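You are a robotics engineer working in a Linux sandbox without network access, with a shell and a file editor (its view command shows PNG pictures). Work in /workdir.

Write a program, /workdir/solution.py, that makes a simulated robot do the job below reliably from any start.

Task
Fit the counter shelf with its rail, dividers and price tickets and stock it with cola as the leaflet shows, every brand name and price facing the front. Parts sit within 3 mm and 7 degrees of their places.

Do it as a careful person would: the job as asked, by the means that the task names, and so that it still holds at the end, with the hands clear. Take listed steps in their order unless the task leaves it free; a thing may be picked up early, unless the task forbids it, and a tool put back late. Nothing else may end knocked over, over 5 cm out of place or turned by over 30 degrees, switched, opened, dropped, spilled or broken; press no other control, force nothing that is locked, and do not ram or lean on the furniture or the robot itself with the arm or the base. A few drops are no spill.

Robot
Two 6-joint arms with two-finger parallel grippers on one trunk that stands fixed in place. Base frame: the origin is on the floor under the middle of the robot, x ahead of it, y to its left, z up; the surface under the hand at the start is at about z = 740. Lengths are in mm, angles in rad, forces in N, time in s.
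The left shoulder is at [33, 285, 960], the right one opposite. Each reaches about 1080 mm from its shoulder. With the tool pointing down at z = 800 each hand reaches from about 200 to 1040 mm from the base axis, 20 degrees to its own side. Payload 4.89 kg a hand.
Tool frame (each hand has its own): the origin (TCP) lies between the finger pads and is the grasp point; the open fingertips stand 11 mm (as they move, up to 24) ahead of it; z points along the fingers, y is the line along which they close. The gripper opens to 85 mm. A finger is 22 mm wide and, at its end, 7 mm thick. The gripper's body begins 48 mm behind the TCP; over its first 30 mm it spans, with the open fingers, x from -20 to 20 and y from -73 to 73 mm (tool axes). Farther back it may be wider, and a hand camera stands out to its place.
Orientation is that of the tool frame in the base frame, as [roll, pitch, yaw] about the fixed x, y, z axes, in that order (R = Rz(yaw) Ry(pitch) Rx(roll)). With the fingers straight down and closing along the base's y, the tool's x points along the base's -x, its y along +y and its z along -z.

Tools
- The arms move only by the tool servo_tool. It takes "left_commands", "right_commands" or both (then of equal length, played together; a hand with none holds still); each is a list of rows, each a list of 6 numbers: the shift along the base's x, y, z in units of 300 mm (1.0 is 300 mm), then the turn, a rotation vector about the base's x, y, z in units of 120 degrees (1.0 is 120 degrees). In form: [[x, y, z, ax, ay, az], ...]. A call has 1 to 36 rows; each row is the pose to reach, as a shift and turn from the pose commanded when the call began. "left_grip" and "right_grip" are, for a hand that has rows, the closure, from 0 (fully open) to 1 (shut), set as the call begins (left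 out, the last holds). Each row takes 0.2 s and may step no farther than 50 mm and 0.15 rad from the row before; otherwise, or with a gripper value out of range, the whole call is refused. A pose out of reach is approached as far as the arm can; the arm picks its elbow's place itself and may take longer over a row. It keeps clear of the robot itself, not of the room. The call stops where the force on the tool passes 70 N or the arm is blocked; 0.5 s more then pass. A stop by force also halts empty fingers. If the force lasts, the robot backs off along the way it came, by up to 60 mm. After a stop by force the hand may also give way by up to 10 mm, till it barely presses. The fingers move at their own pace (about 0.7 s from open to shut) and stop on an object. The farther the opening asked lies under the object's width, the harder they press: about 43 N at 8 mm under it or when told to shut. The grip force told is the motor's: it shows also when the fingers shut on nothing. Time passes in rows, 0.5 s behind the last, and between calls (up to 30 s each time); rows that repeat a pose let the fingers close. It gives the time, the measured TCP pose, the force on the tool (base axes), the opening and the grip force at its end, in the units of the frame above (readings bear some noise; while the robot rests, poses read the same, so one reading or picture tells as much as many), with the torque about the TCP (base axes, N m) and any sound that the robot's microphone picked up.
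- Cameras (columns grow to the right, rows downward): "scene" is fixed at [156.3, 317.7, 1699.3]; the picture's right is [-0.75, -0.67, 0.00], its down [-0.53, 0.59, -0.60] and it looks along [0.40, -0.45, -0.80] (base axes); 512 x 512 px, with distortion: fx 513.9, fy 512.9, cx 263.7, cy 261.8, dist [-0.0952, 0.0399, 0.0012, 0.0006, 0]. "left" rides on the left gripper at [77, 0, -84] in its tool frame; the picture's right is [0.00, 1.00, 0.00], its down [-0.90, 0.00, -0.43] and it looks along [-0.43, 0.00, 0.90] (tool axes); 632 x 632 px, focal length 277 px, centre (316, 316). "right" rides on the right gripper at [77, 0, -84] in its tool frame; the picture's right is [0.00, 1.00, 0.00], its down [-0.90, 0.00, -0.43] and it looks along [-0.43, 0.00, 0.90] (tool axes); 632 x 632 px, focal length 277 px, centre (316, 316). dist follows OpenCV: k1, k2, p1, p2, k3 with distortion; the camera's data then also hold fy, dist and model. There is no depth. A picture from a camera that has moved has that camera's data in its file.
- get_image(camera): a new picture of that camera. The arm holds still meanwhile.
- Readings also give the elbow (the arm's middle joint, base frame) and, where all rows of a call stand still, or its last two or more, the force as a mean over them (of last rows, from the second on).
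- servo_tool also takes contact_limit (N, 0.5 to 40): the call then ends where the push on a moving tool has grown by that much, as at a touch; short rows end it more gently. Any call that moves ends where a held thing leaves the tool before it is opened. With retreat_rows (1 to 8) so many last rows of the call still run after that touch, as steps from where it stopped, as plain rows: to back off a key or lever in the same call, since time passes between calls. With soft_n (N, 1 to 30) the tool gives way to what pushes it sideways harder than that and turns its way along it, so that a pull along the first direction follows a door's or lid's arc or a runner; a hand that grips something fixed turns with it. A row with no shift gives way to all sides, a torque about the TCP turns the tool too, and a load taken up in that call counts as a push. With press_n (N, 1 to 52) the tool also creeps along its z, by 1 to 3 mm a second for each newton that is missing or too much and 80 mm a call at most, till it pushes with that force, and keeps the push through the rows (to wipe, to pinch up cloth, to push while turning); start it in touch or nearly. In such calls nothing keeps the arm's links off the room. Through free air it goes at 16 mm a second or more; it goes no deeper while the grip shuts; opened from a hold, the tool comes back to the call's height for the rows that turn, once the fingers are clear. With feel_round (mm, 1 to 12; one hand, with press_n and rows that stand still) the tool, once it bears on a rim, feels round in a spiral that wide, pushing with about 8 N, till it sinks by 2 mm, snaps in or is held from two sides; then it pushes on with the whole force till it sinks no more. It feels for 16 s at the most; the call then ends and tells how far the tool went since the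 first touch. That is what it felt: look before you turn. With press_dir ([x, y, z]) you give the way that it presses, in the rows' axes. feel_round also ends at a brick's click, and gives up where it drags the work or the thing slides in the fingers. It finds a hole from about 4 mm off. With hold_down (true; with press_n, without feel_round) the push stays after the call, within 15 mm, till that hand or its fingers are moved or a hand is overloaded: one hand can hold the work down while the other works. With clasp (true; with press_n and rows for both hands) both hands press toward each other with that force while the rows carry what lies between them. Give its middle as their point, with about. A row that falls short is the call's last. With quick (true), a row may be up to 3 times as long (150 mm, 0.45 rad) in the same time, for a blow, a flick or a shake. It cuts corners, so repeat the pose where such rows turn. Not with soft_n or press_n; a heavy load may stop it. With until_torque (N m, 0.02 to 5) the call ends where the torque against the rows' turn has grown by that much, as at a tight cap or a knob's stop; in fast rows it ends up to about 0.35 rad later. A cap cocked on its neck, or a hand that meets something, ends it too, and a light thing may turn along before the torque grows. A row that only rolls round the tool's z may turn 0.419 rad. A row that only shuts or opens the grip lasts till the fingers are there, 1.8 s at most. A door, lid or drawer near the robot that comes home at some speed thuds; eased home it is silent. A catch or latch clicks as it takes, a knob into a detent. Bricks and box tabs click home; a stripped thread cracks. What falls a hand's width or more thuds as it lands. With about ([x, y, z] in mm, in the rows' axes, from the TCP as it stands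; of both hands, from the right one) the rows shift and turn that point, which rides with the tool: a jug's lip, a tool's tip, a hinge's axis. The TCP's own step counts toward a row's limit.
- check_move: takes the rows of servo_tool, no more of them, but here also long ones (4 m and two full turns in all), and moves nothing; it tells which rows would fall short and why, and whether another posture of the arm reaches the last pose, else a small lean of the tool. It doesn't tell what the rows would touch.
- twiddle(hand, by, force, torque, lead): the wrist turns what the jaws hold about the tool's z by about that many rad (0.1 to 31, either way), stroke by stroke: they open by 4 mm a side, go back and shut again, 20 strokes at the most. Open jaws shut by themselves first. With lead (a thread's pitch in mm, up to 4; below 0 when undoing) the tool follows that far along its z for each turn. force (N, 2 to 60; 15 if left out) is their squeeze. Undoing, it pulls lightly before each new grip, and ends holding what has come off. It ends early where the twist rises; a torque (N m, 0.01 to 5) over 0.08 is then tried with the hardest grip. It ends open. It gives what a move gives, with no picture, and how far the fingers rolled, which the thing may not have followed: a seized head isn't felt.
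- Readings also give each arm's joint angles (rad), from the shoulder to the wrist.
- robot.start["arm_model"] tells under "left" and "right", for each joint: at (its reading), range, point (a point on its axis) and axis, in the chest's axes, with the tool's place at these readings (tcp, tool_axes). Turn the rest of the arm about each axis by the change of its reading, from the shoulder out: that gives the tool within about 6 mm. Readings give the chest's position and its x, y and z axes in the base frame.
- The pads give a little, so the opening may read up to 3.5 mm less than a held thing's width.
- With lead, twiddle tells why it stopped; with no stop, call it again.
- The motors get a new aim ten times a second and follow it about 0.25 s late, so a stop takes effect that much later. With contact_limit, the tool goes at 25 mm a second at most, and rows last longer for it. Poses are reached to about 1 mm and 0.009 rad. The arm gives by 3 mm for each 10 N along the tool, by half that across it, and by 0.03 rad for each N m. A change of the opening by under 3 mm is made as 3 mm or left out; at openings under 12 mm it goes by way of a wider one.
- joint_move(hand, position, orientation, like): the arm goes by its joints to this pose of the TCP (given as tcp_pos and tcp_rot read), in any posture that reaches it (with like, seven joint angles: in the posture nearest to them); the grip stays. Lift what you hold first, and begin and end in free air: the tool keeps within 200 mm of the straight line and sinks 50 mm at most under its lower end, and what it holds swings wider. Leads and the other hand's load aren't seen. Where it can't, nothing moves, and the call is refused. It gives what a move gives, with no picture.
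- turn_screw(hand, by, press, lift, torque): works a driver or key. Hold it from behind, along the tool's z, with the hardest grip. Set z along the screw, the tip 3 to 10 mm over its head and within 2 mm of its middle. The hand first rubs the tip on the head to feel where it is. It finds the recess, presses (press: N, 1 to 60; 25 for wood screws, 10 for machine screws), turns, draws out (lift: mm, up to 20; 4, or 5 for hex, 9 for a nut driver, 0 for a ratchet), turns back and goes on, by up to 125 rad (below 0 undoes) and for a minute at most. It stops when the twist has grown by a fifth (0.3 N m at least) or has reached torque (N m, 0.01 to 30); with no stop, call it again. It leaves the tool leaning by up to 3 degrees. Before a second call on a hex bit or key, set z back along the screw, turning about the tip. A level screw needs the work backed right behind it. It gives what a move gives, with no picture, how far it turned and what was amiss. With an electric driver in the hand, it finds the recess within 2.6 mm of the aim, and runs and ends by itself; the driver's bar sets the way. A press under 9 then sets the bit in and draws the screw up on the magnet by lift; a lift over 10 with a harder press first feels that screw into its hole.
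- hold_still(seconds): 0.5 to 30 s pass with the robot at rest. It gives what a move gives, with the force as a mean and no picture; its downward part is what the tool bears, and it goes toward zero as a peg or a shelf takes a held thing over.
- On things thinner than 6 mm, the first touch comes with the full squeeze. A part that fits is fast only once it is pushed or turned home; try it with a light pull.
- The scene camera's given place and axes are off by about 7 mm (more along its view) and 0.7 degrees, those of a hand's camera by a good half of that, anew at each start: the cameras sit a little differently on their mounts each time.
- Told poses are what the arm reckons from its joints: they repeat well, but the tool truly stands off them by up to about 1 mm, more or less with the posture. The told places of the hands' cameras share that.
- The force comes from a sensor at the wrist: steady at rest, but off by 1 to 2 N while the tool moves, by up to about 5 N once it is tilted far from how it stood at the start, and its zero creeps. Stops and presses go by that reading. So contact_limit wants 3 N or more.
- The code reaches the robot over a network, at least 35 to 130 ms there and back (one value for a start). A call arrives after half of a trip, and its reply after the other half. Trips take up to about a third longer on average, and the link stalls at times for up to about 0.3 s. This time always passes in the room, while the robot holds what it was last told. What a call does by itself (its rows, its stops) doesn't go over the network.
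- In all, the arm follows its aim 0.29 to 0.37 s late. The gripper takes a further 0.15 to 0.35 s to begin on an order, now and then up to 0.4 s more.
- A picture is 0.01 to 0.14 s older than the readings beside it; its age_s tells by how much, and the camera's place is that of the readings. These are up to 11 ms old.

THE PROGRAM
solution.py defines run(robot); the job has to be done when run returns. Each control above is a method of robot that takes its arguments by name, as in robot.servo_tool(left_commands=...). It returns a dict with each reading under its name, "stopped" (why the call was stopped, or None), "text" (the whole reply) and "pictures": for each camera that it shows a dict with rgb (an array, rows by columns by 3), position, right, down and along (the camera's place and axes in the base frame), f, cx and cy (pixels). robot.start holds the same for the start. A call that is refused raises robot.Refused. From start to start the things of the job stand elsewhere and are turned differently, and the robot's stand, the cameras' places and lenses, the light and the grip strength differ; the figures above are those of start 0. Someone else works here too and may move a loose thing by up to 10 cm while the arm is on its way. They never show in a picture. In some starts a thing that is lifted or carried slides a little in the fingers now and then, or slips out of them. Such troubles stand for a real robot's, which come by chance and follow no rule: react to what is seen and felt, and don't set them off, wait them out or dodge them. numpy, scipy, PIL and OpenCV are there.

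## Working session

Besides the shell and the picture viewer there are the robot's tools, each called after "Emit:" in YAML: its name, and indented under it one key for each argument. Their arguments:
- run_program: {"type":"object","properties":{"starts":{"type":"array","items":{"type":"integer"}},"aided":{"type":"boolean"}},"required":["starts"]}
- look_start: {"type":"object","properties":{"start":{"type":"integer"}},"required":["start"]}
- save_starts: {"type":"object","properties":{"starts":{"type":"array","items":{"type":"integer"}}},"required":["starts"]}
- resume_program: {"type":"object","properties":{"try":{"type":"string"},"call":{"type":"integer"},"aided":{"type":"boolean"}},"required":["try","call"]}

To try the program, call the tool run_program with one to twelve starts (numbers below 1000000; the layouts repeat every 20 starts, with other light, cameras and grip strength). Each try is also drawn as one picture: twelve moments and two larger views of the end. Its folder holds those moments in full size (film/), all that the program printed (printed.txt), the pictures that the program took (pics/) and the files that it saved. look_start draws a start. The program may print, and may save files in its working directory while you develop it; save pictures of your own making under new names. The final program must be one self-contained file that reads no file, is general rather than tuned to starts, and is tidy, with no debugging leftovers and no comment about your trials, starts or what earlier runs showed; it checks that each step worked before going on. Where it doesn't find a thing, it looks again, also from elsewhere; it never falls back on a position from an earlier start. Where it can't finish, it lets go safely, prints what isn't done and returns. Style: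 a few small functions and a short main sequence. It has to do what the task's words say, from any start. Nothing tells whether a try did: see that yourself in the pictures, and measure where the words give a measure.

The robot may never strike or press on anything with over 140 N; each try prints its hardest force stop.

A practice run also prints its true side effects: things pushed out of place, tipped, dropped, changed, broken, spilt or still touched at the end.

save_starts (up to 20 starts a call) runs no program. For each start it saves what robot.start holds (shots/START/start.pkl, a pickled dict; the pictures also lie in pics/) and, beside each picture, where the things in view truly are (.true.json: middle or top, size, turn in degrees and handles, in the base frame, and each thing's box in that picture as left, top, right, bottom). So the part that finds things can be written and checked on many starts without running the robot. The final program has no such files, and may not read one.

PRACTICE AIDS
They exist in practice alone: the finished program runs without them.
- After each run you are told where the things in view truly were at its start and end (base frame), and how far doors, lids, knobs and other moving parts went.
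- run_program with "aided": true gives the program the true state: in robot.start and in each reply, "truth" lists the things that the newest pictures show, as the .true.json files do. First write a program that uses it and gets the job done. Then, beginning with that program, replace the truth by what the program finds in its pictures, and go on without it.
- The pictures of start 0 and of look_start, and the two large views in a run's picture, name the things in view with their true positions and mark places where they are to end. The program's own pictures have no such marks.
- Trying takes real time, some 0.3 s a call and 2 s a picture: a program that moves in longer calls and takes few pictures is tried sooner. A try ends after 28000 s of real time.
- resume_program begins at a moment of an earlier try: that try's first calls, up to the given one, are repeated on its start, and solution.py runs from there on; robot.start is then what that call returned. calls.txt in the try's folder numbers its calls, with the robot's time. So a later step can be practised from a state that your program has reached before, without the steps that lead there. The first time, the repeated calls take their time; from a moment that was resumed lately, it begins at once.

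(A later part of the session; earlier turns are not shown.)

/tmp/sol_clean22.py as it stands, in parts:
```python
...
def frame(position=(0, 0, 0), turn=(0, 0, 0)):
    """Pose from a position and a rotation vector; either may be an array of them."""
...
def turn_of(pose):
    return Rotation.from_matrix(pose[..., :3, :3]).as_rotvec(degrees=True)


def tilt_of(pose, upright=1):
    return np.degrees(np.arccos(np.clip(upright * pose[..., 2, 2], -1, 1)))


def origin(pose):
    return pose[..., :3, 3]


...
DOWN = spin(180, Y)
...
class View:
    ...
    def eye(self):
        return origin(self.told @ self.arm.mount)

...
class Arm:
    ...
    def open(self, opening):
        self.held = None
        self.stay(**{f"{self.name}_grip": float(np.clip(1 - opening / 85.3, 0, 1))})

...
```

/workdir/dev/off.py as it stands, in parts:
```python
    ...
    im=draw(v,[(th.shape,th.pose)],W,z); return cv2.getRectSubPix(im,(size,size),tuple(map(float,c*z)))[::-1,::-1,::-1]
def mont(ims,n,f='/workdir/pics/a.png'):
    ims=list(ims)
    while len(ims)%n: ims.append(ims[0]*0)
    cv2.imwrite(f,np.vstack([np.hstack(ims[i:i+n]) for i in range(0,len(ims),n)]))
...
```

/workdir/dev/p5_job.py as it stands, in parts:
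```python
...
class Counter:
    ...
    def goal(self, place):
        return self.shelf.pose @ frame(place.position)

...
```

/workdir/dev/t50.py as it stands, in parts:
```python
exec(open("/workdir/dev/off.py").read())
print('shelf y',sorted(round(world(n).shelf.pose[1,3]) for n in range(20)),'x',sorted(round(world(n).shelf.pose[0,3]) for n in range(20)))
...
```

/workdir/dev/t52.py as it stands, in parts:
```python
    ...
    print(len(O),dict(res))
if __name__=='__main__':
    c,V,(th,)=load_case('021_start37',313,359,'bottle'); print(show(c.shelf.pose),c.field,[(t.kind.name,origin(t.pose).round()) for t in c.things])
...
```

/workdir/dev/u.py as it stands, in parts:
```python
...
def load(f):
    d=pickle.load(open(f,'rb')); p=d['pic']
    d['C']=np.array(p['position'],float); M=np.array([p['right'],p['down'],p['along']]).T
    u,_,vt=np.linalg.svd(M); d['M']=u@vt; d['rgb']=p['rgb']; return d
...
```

```bash
cd /workdir/dev && cat ../runs/022_start108/pics/009_left.json | head -30 | tr -d '\n ' | cut -c1-500; echo; cat > t53.py <<'EOF'
exec(open("/workdir/dev/off.py").read())
import json
MOUNT=np.eye(4); MOUNT[:3,:3]=Rotation.from_matrix(np.array([[0,1,0],[-.9,0,-.43],[-.43,0,.9]]).T).as_matrix(); MOUNT[:3,3]=[77,0,-84]
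def shots(run):
    out=[]
    for f in sorted(glob.glob(f'/workdir/runs/{run}/pics/*.json')):
        if 'scene' in f or 'true' in f: continue
        j=json.load(open(f)); n,h=os.path.basename(f)[:-5].split('_')
        cam=frame(j['position'],turn_of(np.array([j[k] for k in('right','down','along')]).T)); out.append((int(n),h,cam@inv(MOUNT),f[:-5]+'.png',j))
    return out
def sheet(run,ns,ncol,f='/workdir/pics/a.png'):
    ims=[]
    for n,h,p,png,j in shots(run):
        if n in ns:
            im=cv2.imread(png)[::-1,::-1][110:560,90:540].copy(); cv2.putText(im,'%d %s'%(n,h),(5,15),0,.5,(0,0,255),2); ims.append(im)
    mont(ims,ncol,f)
if __name__=='__main__':
    for n,h,p,png,j in shots(sys.argv[1]):
        if int(sys.argv[2])<=n<=int(sys.argv[3]): print(n,h,origin(p).round(),'tilt %.0f'%tilt_of(p,-1),turn_of(p@inv(DOWN)).round())
EOF
python t53.py 022_start108 170 620; echo; python t53.py 022_start110 290 400; echo; python t53.py 022_start111 170 290
```

```text
170 left [464. 151. 870.] tilt 0 [ -0.  -0. -90.]
180 right [ 683. -170. 1063.] tilt 15 [ 12. -12.  89.]
181 left [683. -35. 906.] tilt 0 [ 0.  0. -0.]
196 right [ 682. -171. 1063.] tilt 15 [ 12. -12.  89.]
197 left [696. -36. 891.] tilt 0 [-0.  0. -0.]
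206 right [ 806. -180.  916.] tilt 0 [-0.  0. 82.]
216 left [ 540.   52. 1056.] tilt 30 [ -4. -30. -15.]
217 right [715.   6. 956.] tilt 0 [-0.  0. -0.]
225 left [ 539.   52. 1056.] tilt 30 [ -4. -30. -15.]
226 right [727.   8. 946.] tilt 0 [-0.  0.  1.]
233 right [ 588. -225.  916.] tilt 0 [-0.  0. 25.]
242 left [ 540.  -32. 1056.] tilt 30 [ -4. -30. -15.]
243 right [715. -78. 956.] tilt 0 [-0.  0. 15.]
250 left [ 540.  -32. 1056.] tilt 30 [ -4. -30. -15.]
251 right [727. -78. 944.] tilt 0 [-0.  0. 15.]
259 left [ 650.  362. 1009.] tilt 0 [ 0.  0. 52.]
275 left [ 434.  327. 1140.] tilt 0 [-0.  0. -0.]
277 left [ 564.   88. 1140.] tilt 0 [ 0.  0. -0.]
279 left [ 724.  338. 1140.] tilt 0 [-0.  0. -0.]
282 right [ 440. -316. 1142.] tilt 0 [-0. -0. -0.]
285 right [ 571.  -76. 1142.] tilt 0 [-0.  0. -0.]
287 right [ 731. -327. 1142.] tilt 0 [-0.  0. -0.]
291 left [ 460.  109. 1000.] tilt 20 [  0. -20.   0.]
294 left [ 615.   49. 1020.] tilt 0 [-0.  0.  0.]
296 left [ 656.   98. 1020.] tilt 0 [-0.  0. 90.]
299 left [ 657.  100. 1021.] tilt 0 [ -0.   0. -90.]
304 right [464.  -9. 998.] tilt 20 [  0. -20.  -0.]
307 right [ 618.   51. 1016.] tilt 0 [-0. -0. -0.]
309 right [ 655.    1. 1017.] tilt 0 [ 0. -0. 90.]
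312 right [ 657.   -2. 1018.] tilt 0 [ -0.   0. -91.]
318 left [616. 359. 948.] tilt 15 [  2. -15.  15.]
322 left [840. 550. 907.] tilt 30 [ -31.  -18. -117.]
327 left [868. 325. 948.] tilt 15 [ 20.  -5. 149.]
335 left [760. 476. 820.] tilt 48 [-46. -23. -72.]
343 left [ 433.  321. 1148.] tilt 0 [ 0. -0.  0.]
345 left [ 563.   82. 1148.] tilt 0 [-0.  0.  0.]
347 left [ 722.  332. 1148.] tilt 0 [-0.  0.  0.]
351 right [ 440. -341. 1159.] tilt 0 [-0.  0. -0.]
353 right [ 570. -101. 1159.] tilt 0 [-0.  0. -0.]
355 right [ 730. -351. 1159.] tilt 0 [-0.  0. -0.]
359 left [ 461.  109. 1000.] tilt 20 [ -0. -20.   0.]
362 left [ 616.   49. 1021.] tilt 0 [0. 0. 0.]
364 left [ 657.   97. 1021.] tilt 0 [-0.  0. 90.]
367 left [ 658.  100. 1021.] tilt 0 [ -0.   0. -90.]
372 right [463.  -9. 998.] tilt 20 [ -0. -20.  -0.]
375 right [ 617.   51. 1017.] tilt 0 [-0. -0. -0.]
377 right [ 655.    0. 1017.] tilt 0 [ 0.  0. 89.]
380 right [ 657.   -3. 1018.] tilt 0 [ -0.  -0. -90.]
386 left [612. 394. 948.] tilt 15 [ -0. -15.   0.]
390 left [840. 550. 906.] tilt 30 [ -31.  -18. -117.]
395 left [869. 325. 949.] tilt 15 [ 20.  -5. 149.]
402 left [743. 486. 809.] tilt 60 [-48.  47.  88.]
411 right [ 545.   48. 1086.] tilt 30 [  4. -30.  14.]
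412 left [721.  95. 979.] tilt 30 [ -39.  -11. -145.]
415 left [721.  95. 979.] tilt 30 [ -39.  -11. -145.]
417 right [ 436. -322. 1148.] tilt 0 [-0. -0. -0.]
420 right [ 566.  -82. 1148.] tilt 0 [-0.  0. -0.]
422 right [ 726. -333. 1147.] tilt 0 [-0.  0. -0.]
424 left [721.  95. 979.] tilt 30 [ -39.  -10. -145.]
427 right [463.  -9. 998.] tilt 20 [  0. -20.  -0.]
430 right [ 617.   50. 1017.] tilt 0 [ 0.  0. -0.]
432 right [ 655.    1. 1017.] tilt 0 [ 0. -0. 90.]
435 right [ 657.   -2. 1018.] tilt 0 [ -0.  -0. -91.]
441 right [ 546.   48. 1086.] tilt 30 [  4. -30.  14.]
442 left [721.  95. 979.] tilt 30 [ -39.  -10. -145.]
445 left [721.  95. 979.] tilt 30 [ -39.  -11. -145.]
447 right [ 436. -317. 1162.] tilt 0 [-0. -0. -0.]
449 right [ 566.  -77. 1162.] tilt 0 [-0.  0. -0.]
451 right [ 726. -327. 1162.] tilt 0 [-0.  0. -0.]
453 left [721.  95. 979.] tilt 30 [ -39.  -10. -145.]
456 right [463.  -9. 998.] tilt 20 [  0. -20.  -0.]
459 right [ 618.   51. 1016.] tilt 0 [-0.  0. -0.]
461 right [ 656.    1. 1017.] tilt 0 [ 0.  0. 89.]
464 right [ 658.   -2. 1018.] tilt 0 [ -0.  -0. -90.]
470 right [ 546.   49. 1086.] tilt 30 [  4. -30.  14.]
471 left [721.  96. 978.] tilt 30 [ -39.  -11. -145.]
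474 left [721.  95. 978.] tilt 30 [ -39.  -11. -145.]
476 right [ 445. -336. 1145.] tilt 0 [-0.  0. -1.]
478 right [ 575.  -95. 1144.] tilt 0 [-0.  0. -0.]
480 right [ 736. -346. 1144.] tilt 0 [-0.  0. -0.]
482 left [721.  95. 978.] tilt 30 [ -39.  -10. -145.]
485 right [463.  -9. 998.] tilt 20 [ -0. -20.  -0.]
488 right [ 618.   51. 1017.] tilt 0 [-0.  0. -0.]
490 right [ 655.    0. 1017.] tilt 0 [ 0. -0. 90.]
493 right [ 657.   -2. 1018.] tilt 0 [ -0.  -0. -90.]
499 right [ 545.   49. 1086.] tilt 30 [  4. -30.  14.]
500 left [722.  95. 978.] tilt 30 [ -39.  -11. -145.]
503 left [721.  95. 978.] tilt 30 [ -39.  -11. -145.]
505 right [ 440. -340. 1159.] tilt 0 [-0. -0. -0.]
507 right [ 571. -100. 1159.] tilt 0 [-0.  0. -0.]
509 right [ 731. -351. 1158.] tilt 0 [ 0.  0. -0.]
511 left [721.  95. 978.] tilt 30 [ -39.  -10. -145.]
514 right [464.  -9. 998.] tilt 20 [  0. -20.  -0.]
517 right [ 618.   51. 1017.] tilt 0 [-0.  0. -0.]
519 right [ 655.    0. 1018.] tilt 0 [ 0. -0. 90.]
522 right [ 657.   -2. 1017.] tilt 0 [ -0.  -0. -90.]
528 right [ 546.   48. 1086.] tilt 30 [  4. -30.  14.]
529 left [722.  95. 978.] tilt 30 [ -39.  -11. -145.]
532 left [722.  95. 978.] tilt 30 [ -39.  -11. -145.]
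534 right [ 417. -338. 1135.] tilt 0 [-0.  0. -0.]
536 right [ 548.  -98. 1135.] tilt 0 [-0.  0. -0.]
538 right [ 708. -349. 1135.] tilt 0 [ 0.  0. -0.]
540 left [721.  95. 978.] tilt 30 [ -39.  -10. -145.]
543 right [463.  -9. 998.] tilt 20 [  0. -20.  -0.]
546 right [ 618.   50. 1017.] tilt 0 [-0.  0. -0.]
548 right [ 655.    1. 1017.] tilt 0 [ 0.  0. 90.]
551 right [ 657.   -3. 1017.] tilt 0 [ -0.  -0. -90.]
557 right [ 546.   48. 1086.] tilt 30 [  4. -30.  14.]
558 left [721.  95. 978.] tilt 30 [ -39.  -11. -145.]
563 right [ 546.   48. 1085.] tilt 30 [  4. -30.  14.]
564 left [724.  91. 983.] tilt 27 [ -38.   -6. -159.]
572 right [ 546.   47. 1085.] tilt 30 [  4. -30.  14.]
573 left [764. 103. 965.] tilt 27 [ -37.   -7. -154.]

295 right [ 574. -318.  919.] tilt 0 [  0.   0. -68.]
304 left [ 478.  -64. 1100.] tilt 30 [ -3. -29. -14.]
305 right [ 714. -128.  959.] tilt 1 [ 0.  1. 30.]
317 left [ 478.  -64. 1100.] tilt 30 [ -4. -29. -14.]
318 right [ 724. -128.  949.] tilt 0 [ 0.  0. 29.]
325 left [ 836.  196. 1009.] tilt 1 [ 0.  1. 54.]

179 left [ 595.   69. 1024.] tilt 30 [-16. -27. -59.]
180 right [685. -86. 905.] tilt 1 [1. 0. 0.]
196 left [ 595.   69. 1024.] tilt 30 [-16. -27. -59.]
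197 right [697. -84. 891.] tilt 1 [ 1.  0. -0.]
205 right [ 785. -238.  919.] tilt 0 [  0.   0. 111.]
214 left [ 541.    4. 1056.] tilt 30 [ -4. -30. -14.]
215 right [716. -42. 960.] tilt 1 [1. 0. 0.]
224 left [ 541.    4. 1057.] tilt 30 [ -4. -30. -14.]
225 right [727. -42. 949.] tilt 0 [ 0.  0. -1.]
233 right [ 708. -344.  919.] tilt 0 [ -0.   0. 148.]
243 left [ 559.  -38. 1056.] tilt 30 [ -8. -29. -29.]
244 right [ 717. -127.  958.] tilt 1 [  1.   0. -30.]
255 left [ 559.  -38. 1056.] tilt 30 [ -8. -29. -29.]
256 right [ 728. -129.  948.] tilt 1 [  1.   0. -31.]
265 left [ 841.   77. 1009.] tilt 0 [-0. -0. -2.]
274 left [841.  76. 940.] tilt 0 [-0. -0. -2.]
276 right [ 442. -317. 1163.] tilt 0 [ 0.  0. -0.]
278 right [ 572.  -77. 1163.] tilt 1 [ 0.  0. -0.]
280 right [ 733. -327. 1163.] tilt 1 [ 1.  0. -0.]
282 left [842.  76. 940.] tilt 0 [-0. -0. -2.]
285 right [ 461.  -59. 1000.] tilt 20 [  0. -20.   0.]
288 right [ 616.    1. 1019.] tilt 0 [0. 0. 0.]
290 right [ 655.  -50. 1020.] tilt 0 [ 0.  0. 90.]cat: ../runs/022_start108/pics/009_left.json: No such file or directory
```

```bash
cd /workdir/dev && python - <<'EOF'
exec(open("t53.py").read().rsplit("if __name__",1)[0])
sheet('022_start108',[335,402,411,412,557,558,563,564,572,573,327,395],4)
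EOF
```

```text
(no output)
```

View /workdir/pics/a.png

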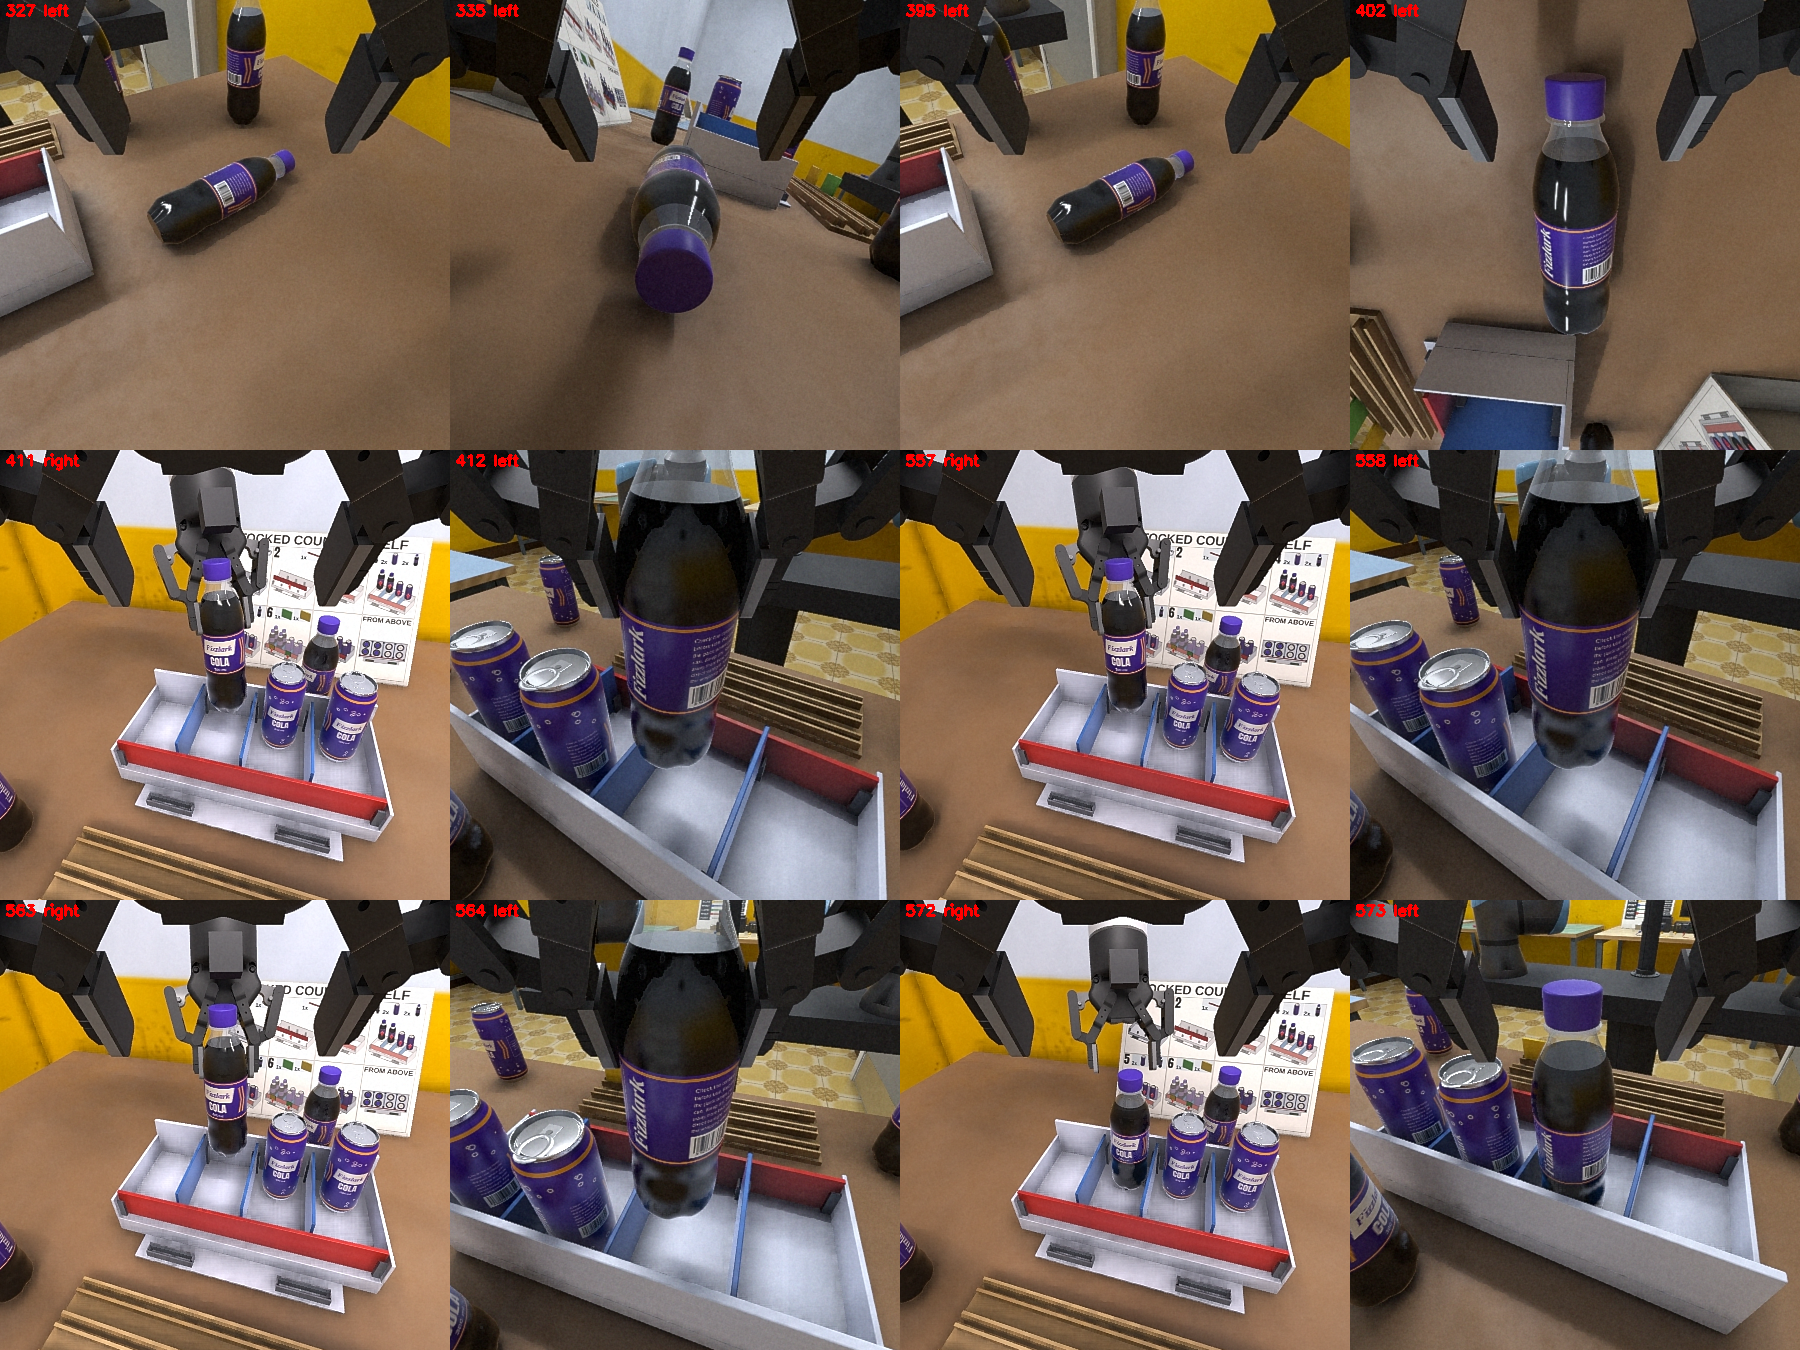

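```bash
cd /workdir; cat dev/p4_arm.py
```

```text
# ---------------------------------------------------------------- moving

Posture = namedtuple("Posture", "balls roll reached")
LINK_RADII = [(42, 54), (45, 54), (45, 54), (44, 44, 44, 44, 48, 68), (62, 85), (70, 55, 55, 55, 60, 75)]
DETOURS = [(0, 0), *((r * np.cos(a), r * np.sin(a)) for r in (80, 170) for a in np.arange(8) * np.pi / 4)]
WAYS = sorted(product((0, 25, 50, 80, 115, 150), DETOURS), key=lambda way: way[0] + 0.3 * length(way[1]))


class Arm:
    def __init__(self, robot, name):
        self.robot, self.name, self.side = robot, name, 1 if name == "left" else -1
        self.base = np.add(robot.start["chest position"], robot.start["arm_model"][name]["point"][0])
        self.rest = frame((470, 450 * self.side, 1130)) @ DOWN
        self.mount, self.balance = np.eye(4), None
        self.held = self.grasp = None
        self.tried = np.zeros((0, 3))
        self.note(robot.start)
        self.aim = self.pose

    def note(self, reply):
        keys = "tcp_pos", "tcp_rot", "grip_width", "contact_force"
        position, angles, self.opening, force = (reply[f"{self.name}_{key}"] for key in keys)
        self.pose = frame(position, Rotation.from_euler("xyz", angles).as_rotvec(degrees=True))
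        self.force = np.array(force)
        if self.held:
            self.held.pose = self.pose @ inv(self.grasp.pose)

    def posture(self, poses):
        """For tool poses: balls along the arm's links, the wrist's roll, and whether the arm gets there."""
        x, y, z = (poses[..., :3, k] for k in range(3))
        wrist = origin(poses) - 242 * z
        out = wrist - self.base
        radius = length(out[..., :2]).clip(135)
        heading = np.arctan2(out[..., 1], out[..., 0]) + self.side * np.arcsin(134 / radius)
        across = np.stack([-np.sin(heading), np.cos(heading), 0 * heading], -1)
        ahead = unit(np.cross(z, across))
        span = out - 100 * ahead + 134 * self.side * across
        stretch = length(span)[..., None].clip(40, 817)
        along = (425 ** 2 - 392 ** 2 + stretch ** 2) / (2 * stretch)
        elbow = self.base + along * unit(span) + np.sqrt(425 ** 2 - along ** 2) * np.cross(unit(span), across)
        inward = -134 * self.side * across
        joints = [wrist + 100 * z, wrist, wrist - 100 * ahead, self.base + span,
                  elbow, elbow + inward, self.base + inward]
        balls = [np.concatenate([a + (b - a) * (k + 1) / len(radii), 0 * stretch + radius], -1)
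                 for a, b, radii in zip(joints, joints[1:], LINK_RADII) for k, radius in enumerate(radii)]
        balls, roll = np.stack(balls, -2), np.degrees(np.arctan2(dot(y, ahead), -dot(x, ahead)))
        hand_to_upper_arm = length(balls[..., -6:, :3] - (origin(poses) - 70 * z)[..., None, :]).min(-1)
        reached = ((190 < stretch[..., 0]) & (stretch[..., 0] < 808) & (radius > 230) & (hand_to_upper_arm > 190)
                   & (abs(roll) < 168) & (abs(dot(z, across)) < 0.9) & (z[..., 2] < -0.4))
        return Posture(balls, roll, reached)

    def balls(self, poses, opening):
        hand = np.tile(gripper(round(opening)).balls, poses.shape[:-2] + (1, 1))
        hand[..., :3] = apply(poses, hand[..., :3])
        return np.concatenate([hand, self.posture(poses).balls], -2)

    def bulk(self):
        """Balls that fill the arm as it stands; a loaded one needs room to go down as well."""
        lowered = frame(-self.held.kind.lift * UP) @ self.pose if self.held else self.pose
        return np.r_[self.balls(self.pose, self.opening), self.posture(lowered).balls]

    def parts(self):
        """The hand and the arm as things that block the view."""
        centres, radii = np.hsplit(self.posture(self.pose).balls, [3])
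        links = Bulk(centres - radii, centres + radii, None)
        return [Thing(gripper(round(self.opening)), self.pose), Thing(links, np.eye(4))]

    def line(self, start, end, step):
        """Poses on the straight way to end, with the wrist rolling the way round that it can."""
        roll = self.posture(end).roll - self.posture(start).roll
        swing = turn_of(inv(start) @ end @ spin(-roll))
        count = int(max(length(origin(end - start)), 4 * (abs(roll) + length(swing))) / step) + 1
        share = np.linspace(0, 1, count + 1)[1:]
        return frame(np.outer(share, origin(end - start))) @ start @ spin(share, swing) @ spin(share * roll)

    def servo(self, poses, **options):
        """Runs through poses; tells whether a touch ended the move."""
        rows = np.c_[origin(poses - self.aim) / 300, turn_of(poses @ inv(self.aim)) / 120]
        reply = self.robot.servo_tool(**{f"{self.name}_commands": rows.tolist()}, **options)
        self.note(reply)
        off, turned = length(origin(self.pose - poses[-1])), length(turn_of(inv(self.pose) @ poses[-1]))
        self.aim = poses[-1] if turned < 1 else self.pose
        if reply["stopped"] or "out of reach" in reply["text"] or off > 1.5 + 0.6 * length(self.force):
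            self.aim = frame(origin(self.pose - self.aim)) @ self.aim
        if self.held and self.opening < self.grasp.width - 0.6 * min(self.grasp.squeeze, self.grasp.width):
            thing, self.held = self.held, None
            thing.score = 0
            raise Trouble(f"the {thing.kind.name} slipped out")
        if reply["stopped"] and "contact_limit" in options:
            return True
        if reply["stopped"] or off > 6 or turned > 3:
            raise Blocked(f"the {self.name} arm did not get there ({reply['stopped'] or 'out of reach'})")
        return False

    def move(self, end, step=30, **options):
        poses = self.line(self.aim, end, step)
        return any(self.servo(poses[k:k + 20], **options) for k in range(0, len(poses), 20))

    def follow(self, way):
        """Goes from corner to corner; where it is blocked, it returns to the last one."""
        for start, end in zip([self.aim] + way, way):
            try:
                if not np.allclose(start, end, atol=0.01):
                    self.move(end)
            except Blocked:
                self.move(start)
                raise

    def line_up(self, pose):
        """Takes out the arm's own error till the held thing's foot is where it would be at a pose."""
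        foot = frame(-self.held.shape.half[2] * UP)
        for attempt in range(4):
            miss, twist = origin((pose - self.held.pose) @ foot), turn_of(pose @ inv(self.held.pose))
            if length(miss) < 0.7 and (length(twist) < 0.3 or attempt):
                return
            self.move((frame(miss) if attempt else pose @ inv(self.held.pose)) @ self.aim)

    def stay(self, **options):
        self.servo(np.array([self.aim] * 3), **options)

    def open(self, opening):
        self.held = None
        self.stay(**{f"{self.name}_grip": float(np.clip(1 - opening / 85.3, 0, 1))})

    def close(self, thing, grasp):
        self.open(grasp.width - grasp.squeeze)
        if not -min(5, 0.4 * grasp.width) < self.opening - grasp.width < 4:
            raise Trouble(f"the fingers missed the {thing.kind.name}")
        self.hold(thing, grasp)

    def hold(self, thing, grasp):
        """From now on the thing rides with the tool, just as the two stand."""
        self.held, self.grasp = thing, grasp._replace(pose=inv(thing.pose) @ self.pose)

    def creep(self, end, limit=6):
        """Goes on gently till the tool is at end or stays blocked; gives the distance left."""
        for _ in range(3):
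            if not self.move(end, 3, contact_limit=limit) or length(origin(end - self.pose)) < 5:
                break
        return length(origin(end - self.pose))

    def feel(self, direction):
        """Steps sideways by the millimetre till the held thing meets a wall."""
        self.stay()
        before = self.force
        for _ in range(9):
            self.servo(np.array([frame(direction) @ self.aim] * 3))
            if (before - self.force) @ direction > 2:
                return
        raise Trouble(f"the {self.held.kind.name} met no wall")


def backed(tool, distance=70):
    return tool @ frame(-distance * UP)


def raised(pose, height):
    return frame(max(0, height - pose[2, 3]) * UP) @ pose


def padded(radii):
    """Ball radii with the extra room that the robot keeps round its links."""
    return radii + 15 * (radii > 40)


class Room:
    """What an arm has to keep clear of: things, the table, the walls round it, and the other arm's balls."""

    def __init__(self, arm, things, area, other):
        self.arm, self.area, self.other = arm, area, other
        skins = [apply(thing.pose, thing.shape.skin) for thing in things]
        self.tree = cKDTree(np.concatenate([np.zeros((1, 3)), *skins]), balanced_tree=False)

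    def gaps(self, points, radii=0):
        near = self.tree.query(points, distance_upper_bound=130)[0]
        return (np.minimum(near, points[..., 2] - TABLE) - radii).min(-1)

    def allows(self, poses, opening, margin, load=None):
        """Whether the arm is clear at all the poses, and its load too, even if that slides."""
        if not self.arm.posture(poses).reached.all():
            return False
        balls = self.arm.balls(poses, opening)
        centres, radii = balls[..., :3], balls[..., 3]
        to_other = (cdist(centres.reshape(-1, 3), self.other[:, :3]) - padded(self.other[:, 3])).min(1)
        to_walls = (self.area[1] + 120 - centres[..., :2]).min(-1)
        spare = np.minimum(to_other.reshape(radii.shape) - padded(radii), to_walls - radii).min(-1)
        slides = () if load is None else (SLIDE, 0)
        return ((spare > 2 * margin).all() and (self.gaps(centres, radii * 1.05) > margin).all()
                and all((self.gaps(apply(poses, load) - slide * UP) > margin).all() for slide in slides))

    def allows_grip(self, tool, grasp, margin):
        """Whether the open hand can come in to a tool pose and close there."""
        way_in = np.array([backed(tool, distance) for distance in range(0, 71, 10)])
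        return self.allows(way_in[:1], grasp.width, 0) and self.allows(way_in, grasp.width + grasp.spare, margin)

    def way(self, start, end, opening, load=None):
        """Corner poses of a free way: up, across, perhaps round something, and down. None if there is none."""
        lowest = max(start[2, 3], end[2, 3]) if load is not None else 1020
        middle = self.arm.line(start, end, 12)

        @lru_cache(None)
        def clear_of(height, leaving):
            """The corner over the start or the end, if the way to it is free."""
            pose = start if leaving else end
            corner = raised(pose, height)
            if not self.arm.posture(corner).reached:
                corner = frame((SLIDE + 7) * leaving * UP) @ pose
            return corner if self.allows(self.arm.line(pose, corner, 12), opening, -1) else None

        for rise, aside in WAYS if load is not None else WAYS + [(-50, (0, 0)), (-100, (0, 0))]:
            high = lowest + rise
            via = [raised(frame((*aside, 0)) @ middle[len(middle) // 2], high)]
            starts = [[clear_of(high, True), *via * any(aside)]]
            if load is not None and high > start[2, 3] + 2 * SLIDE:
                starts.append([clear_of(start[2, 3] + SLIDE + 7, True), *via])
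            for corners in starts:
                corners += [clear_of(high, False), end]
                if all(corner is not None for corner in corners) and self.allows_corners(corners, opening, load):
                    return corners
        return None

    def allows_corners(self, corners, opening, load):
        """Whether a way is free, by a margin that grows away from its ends."""
        poses = np.concatenate([self.arm.line(a, b, 12) for a, b in zip(corners, corners[1:])])
        margin = (0.3 * cdist(origin(poses), origin(np.array([corners[0], corners[-1]]))).min(1)).clip(3, 18)
        return all(self.allows(poses[k::4], opening, margin[k::4], load) for k in range(min(4, len(poses))))
```

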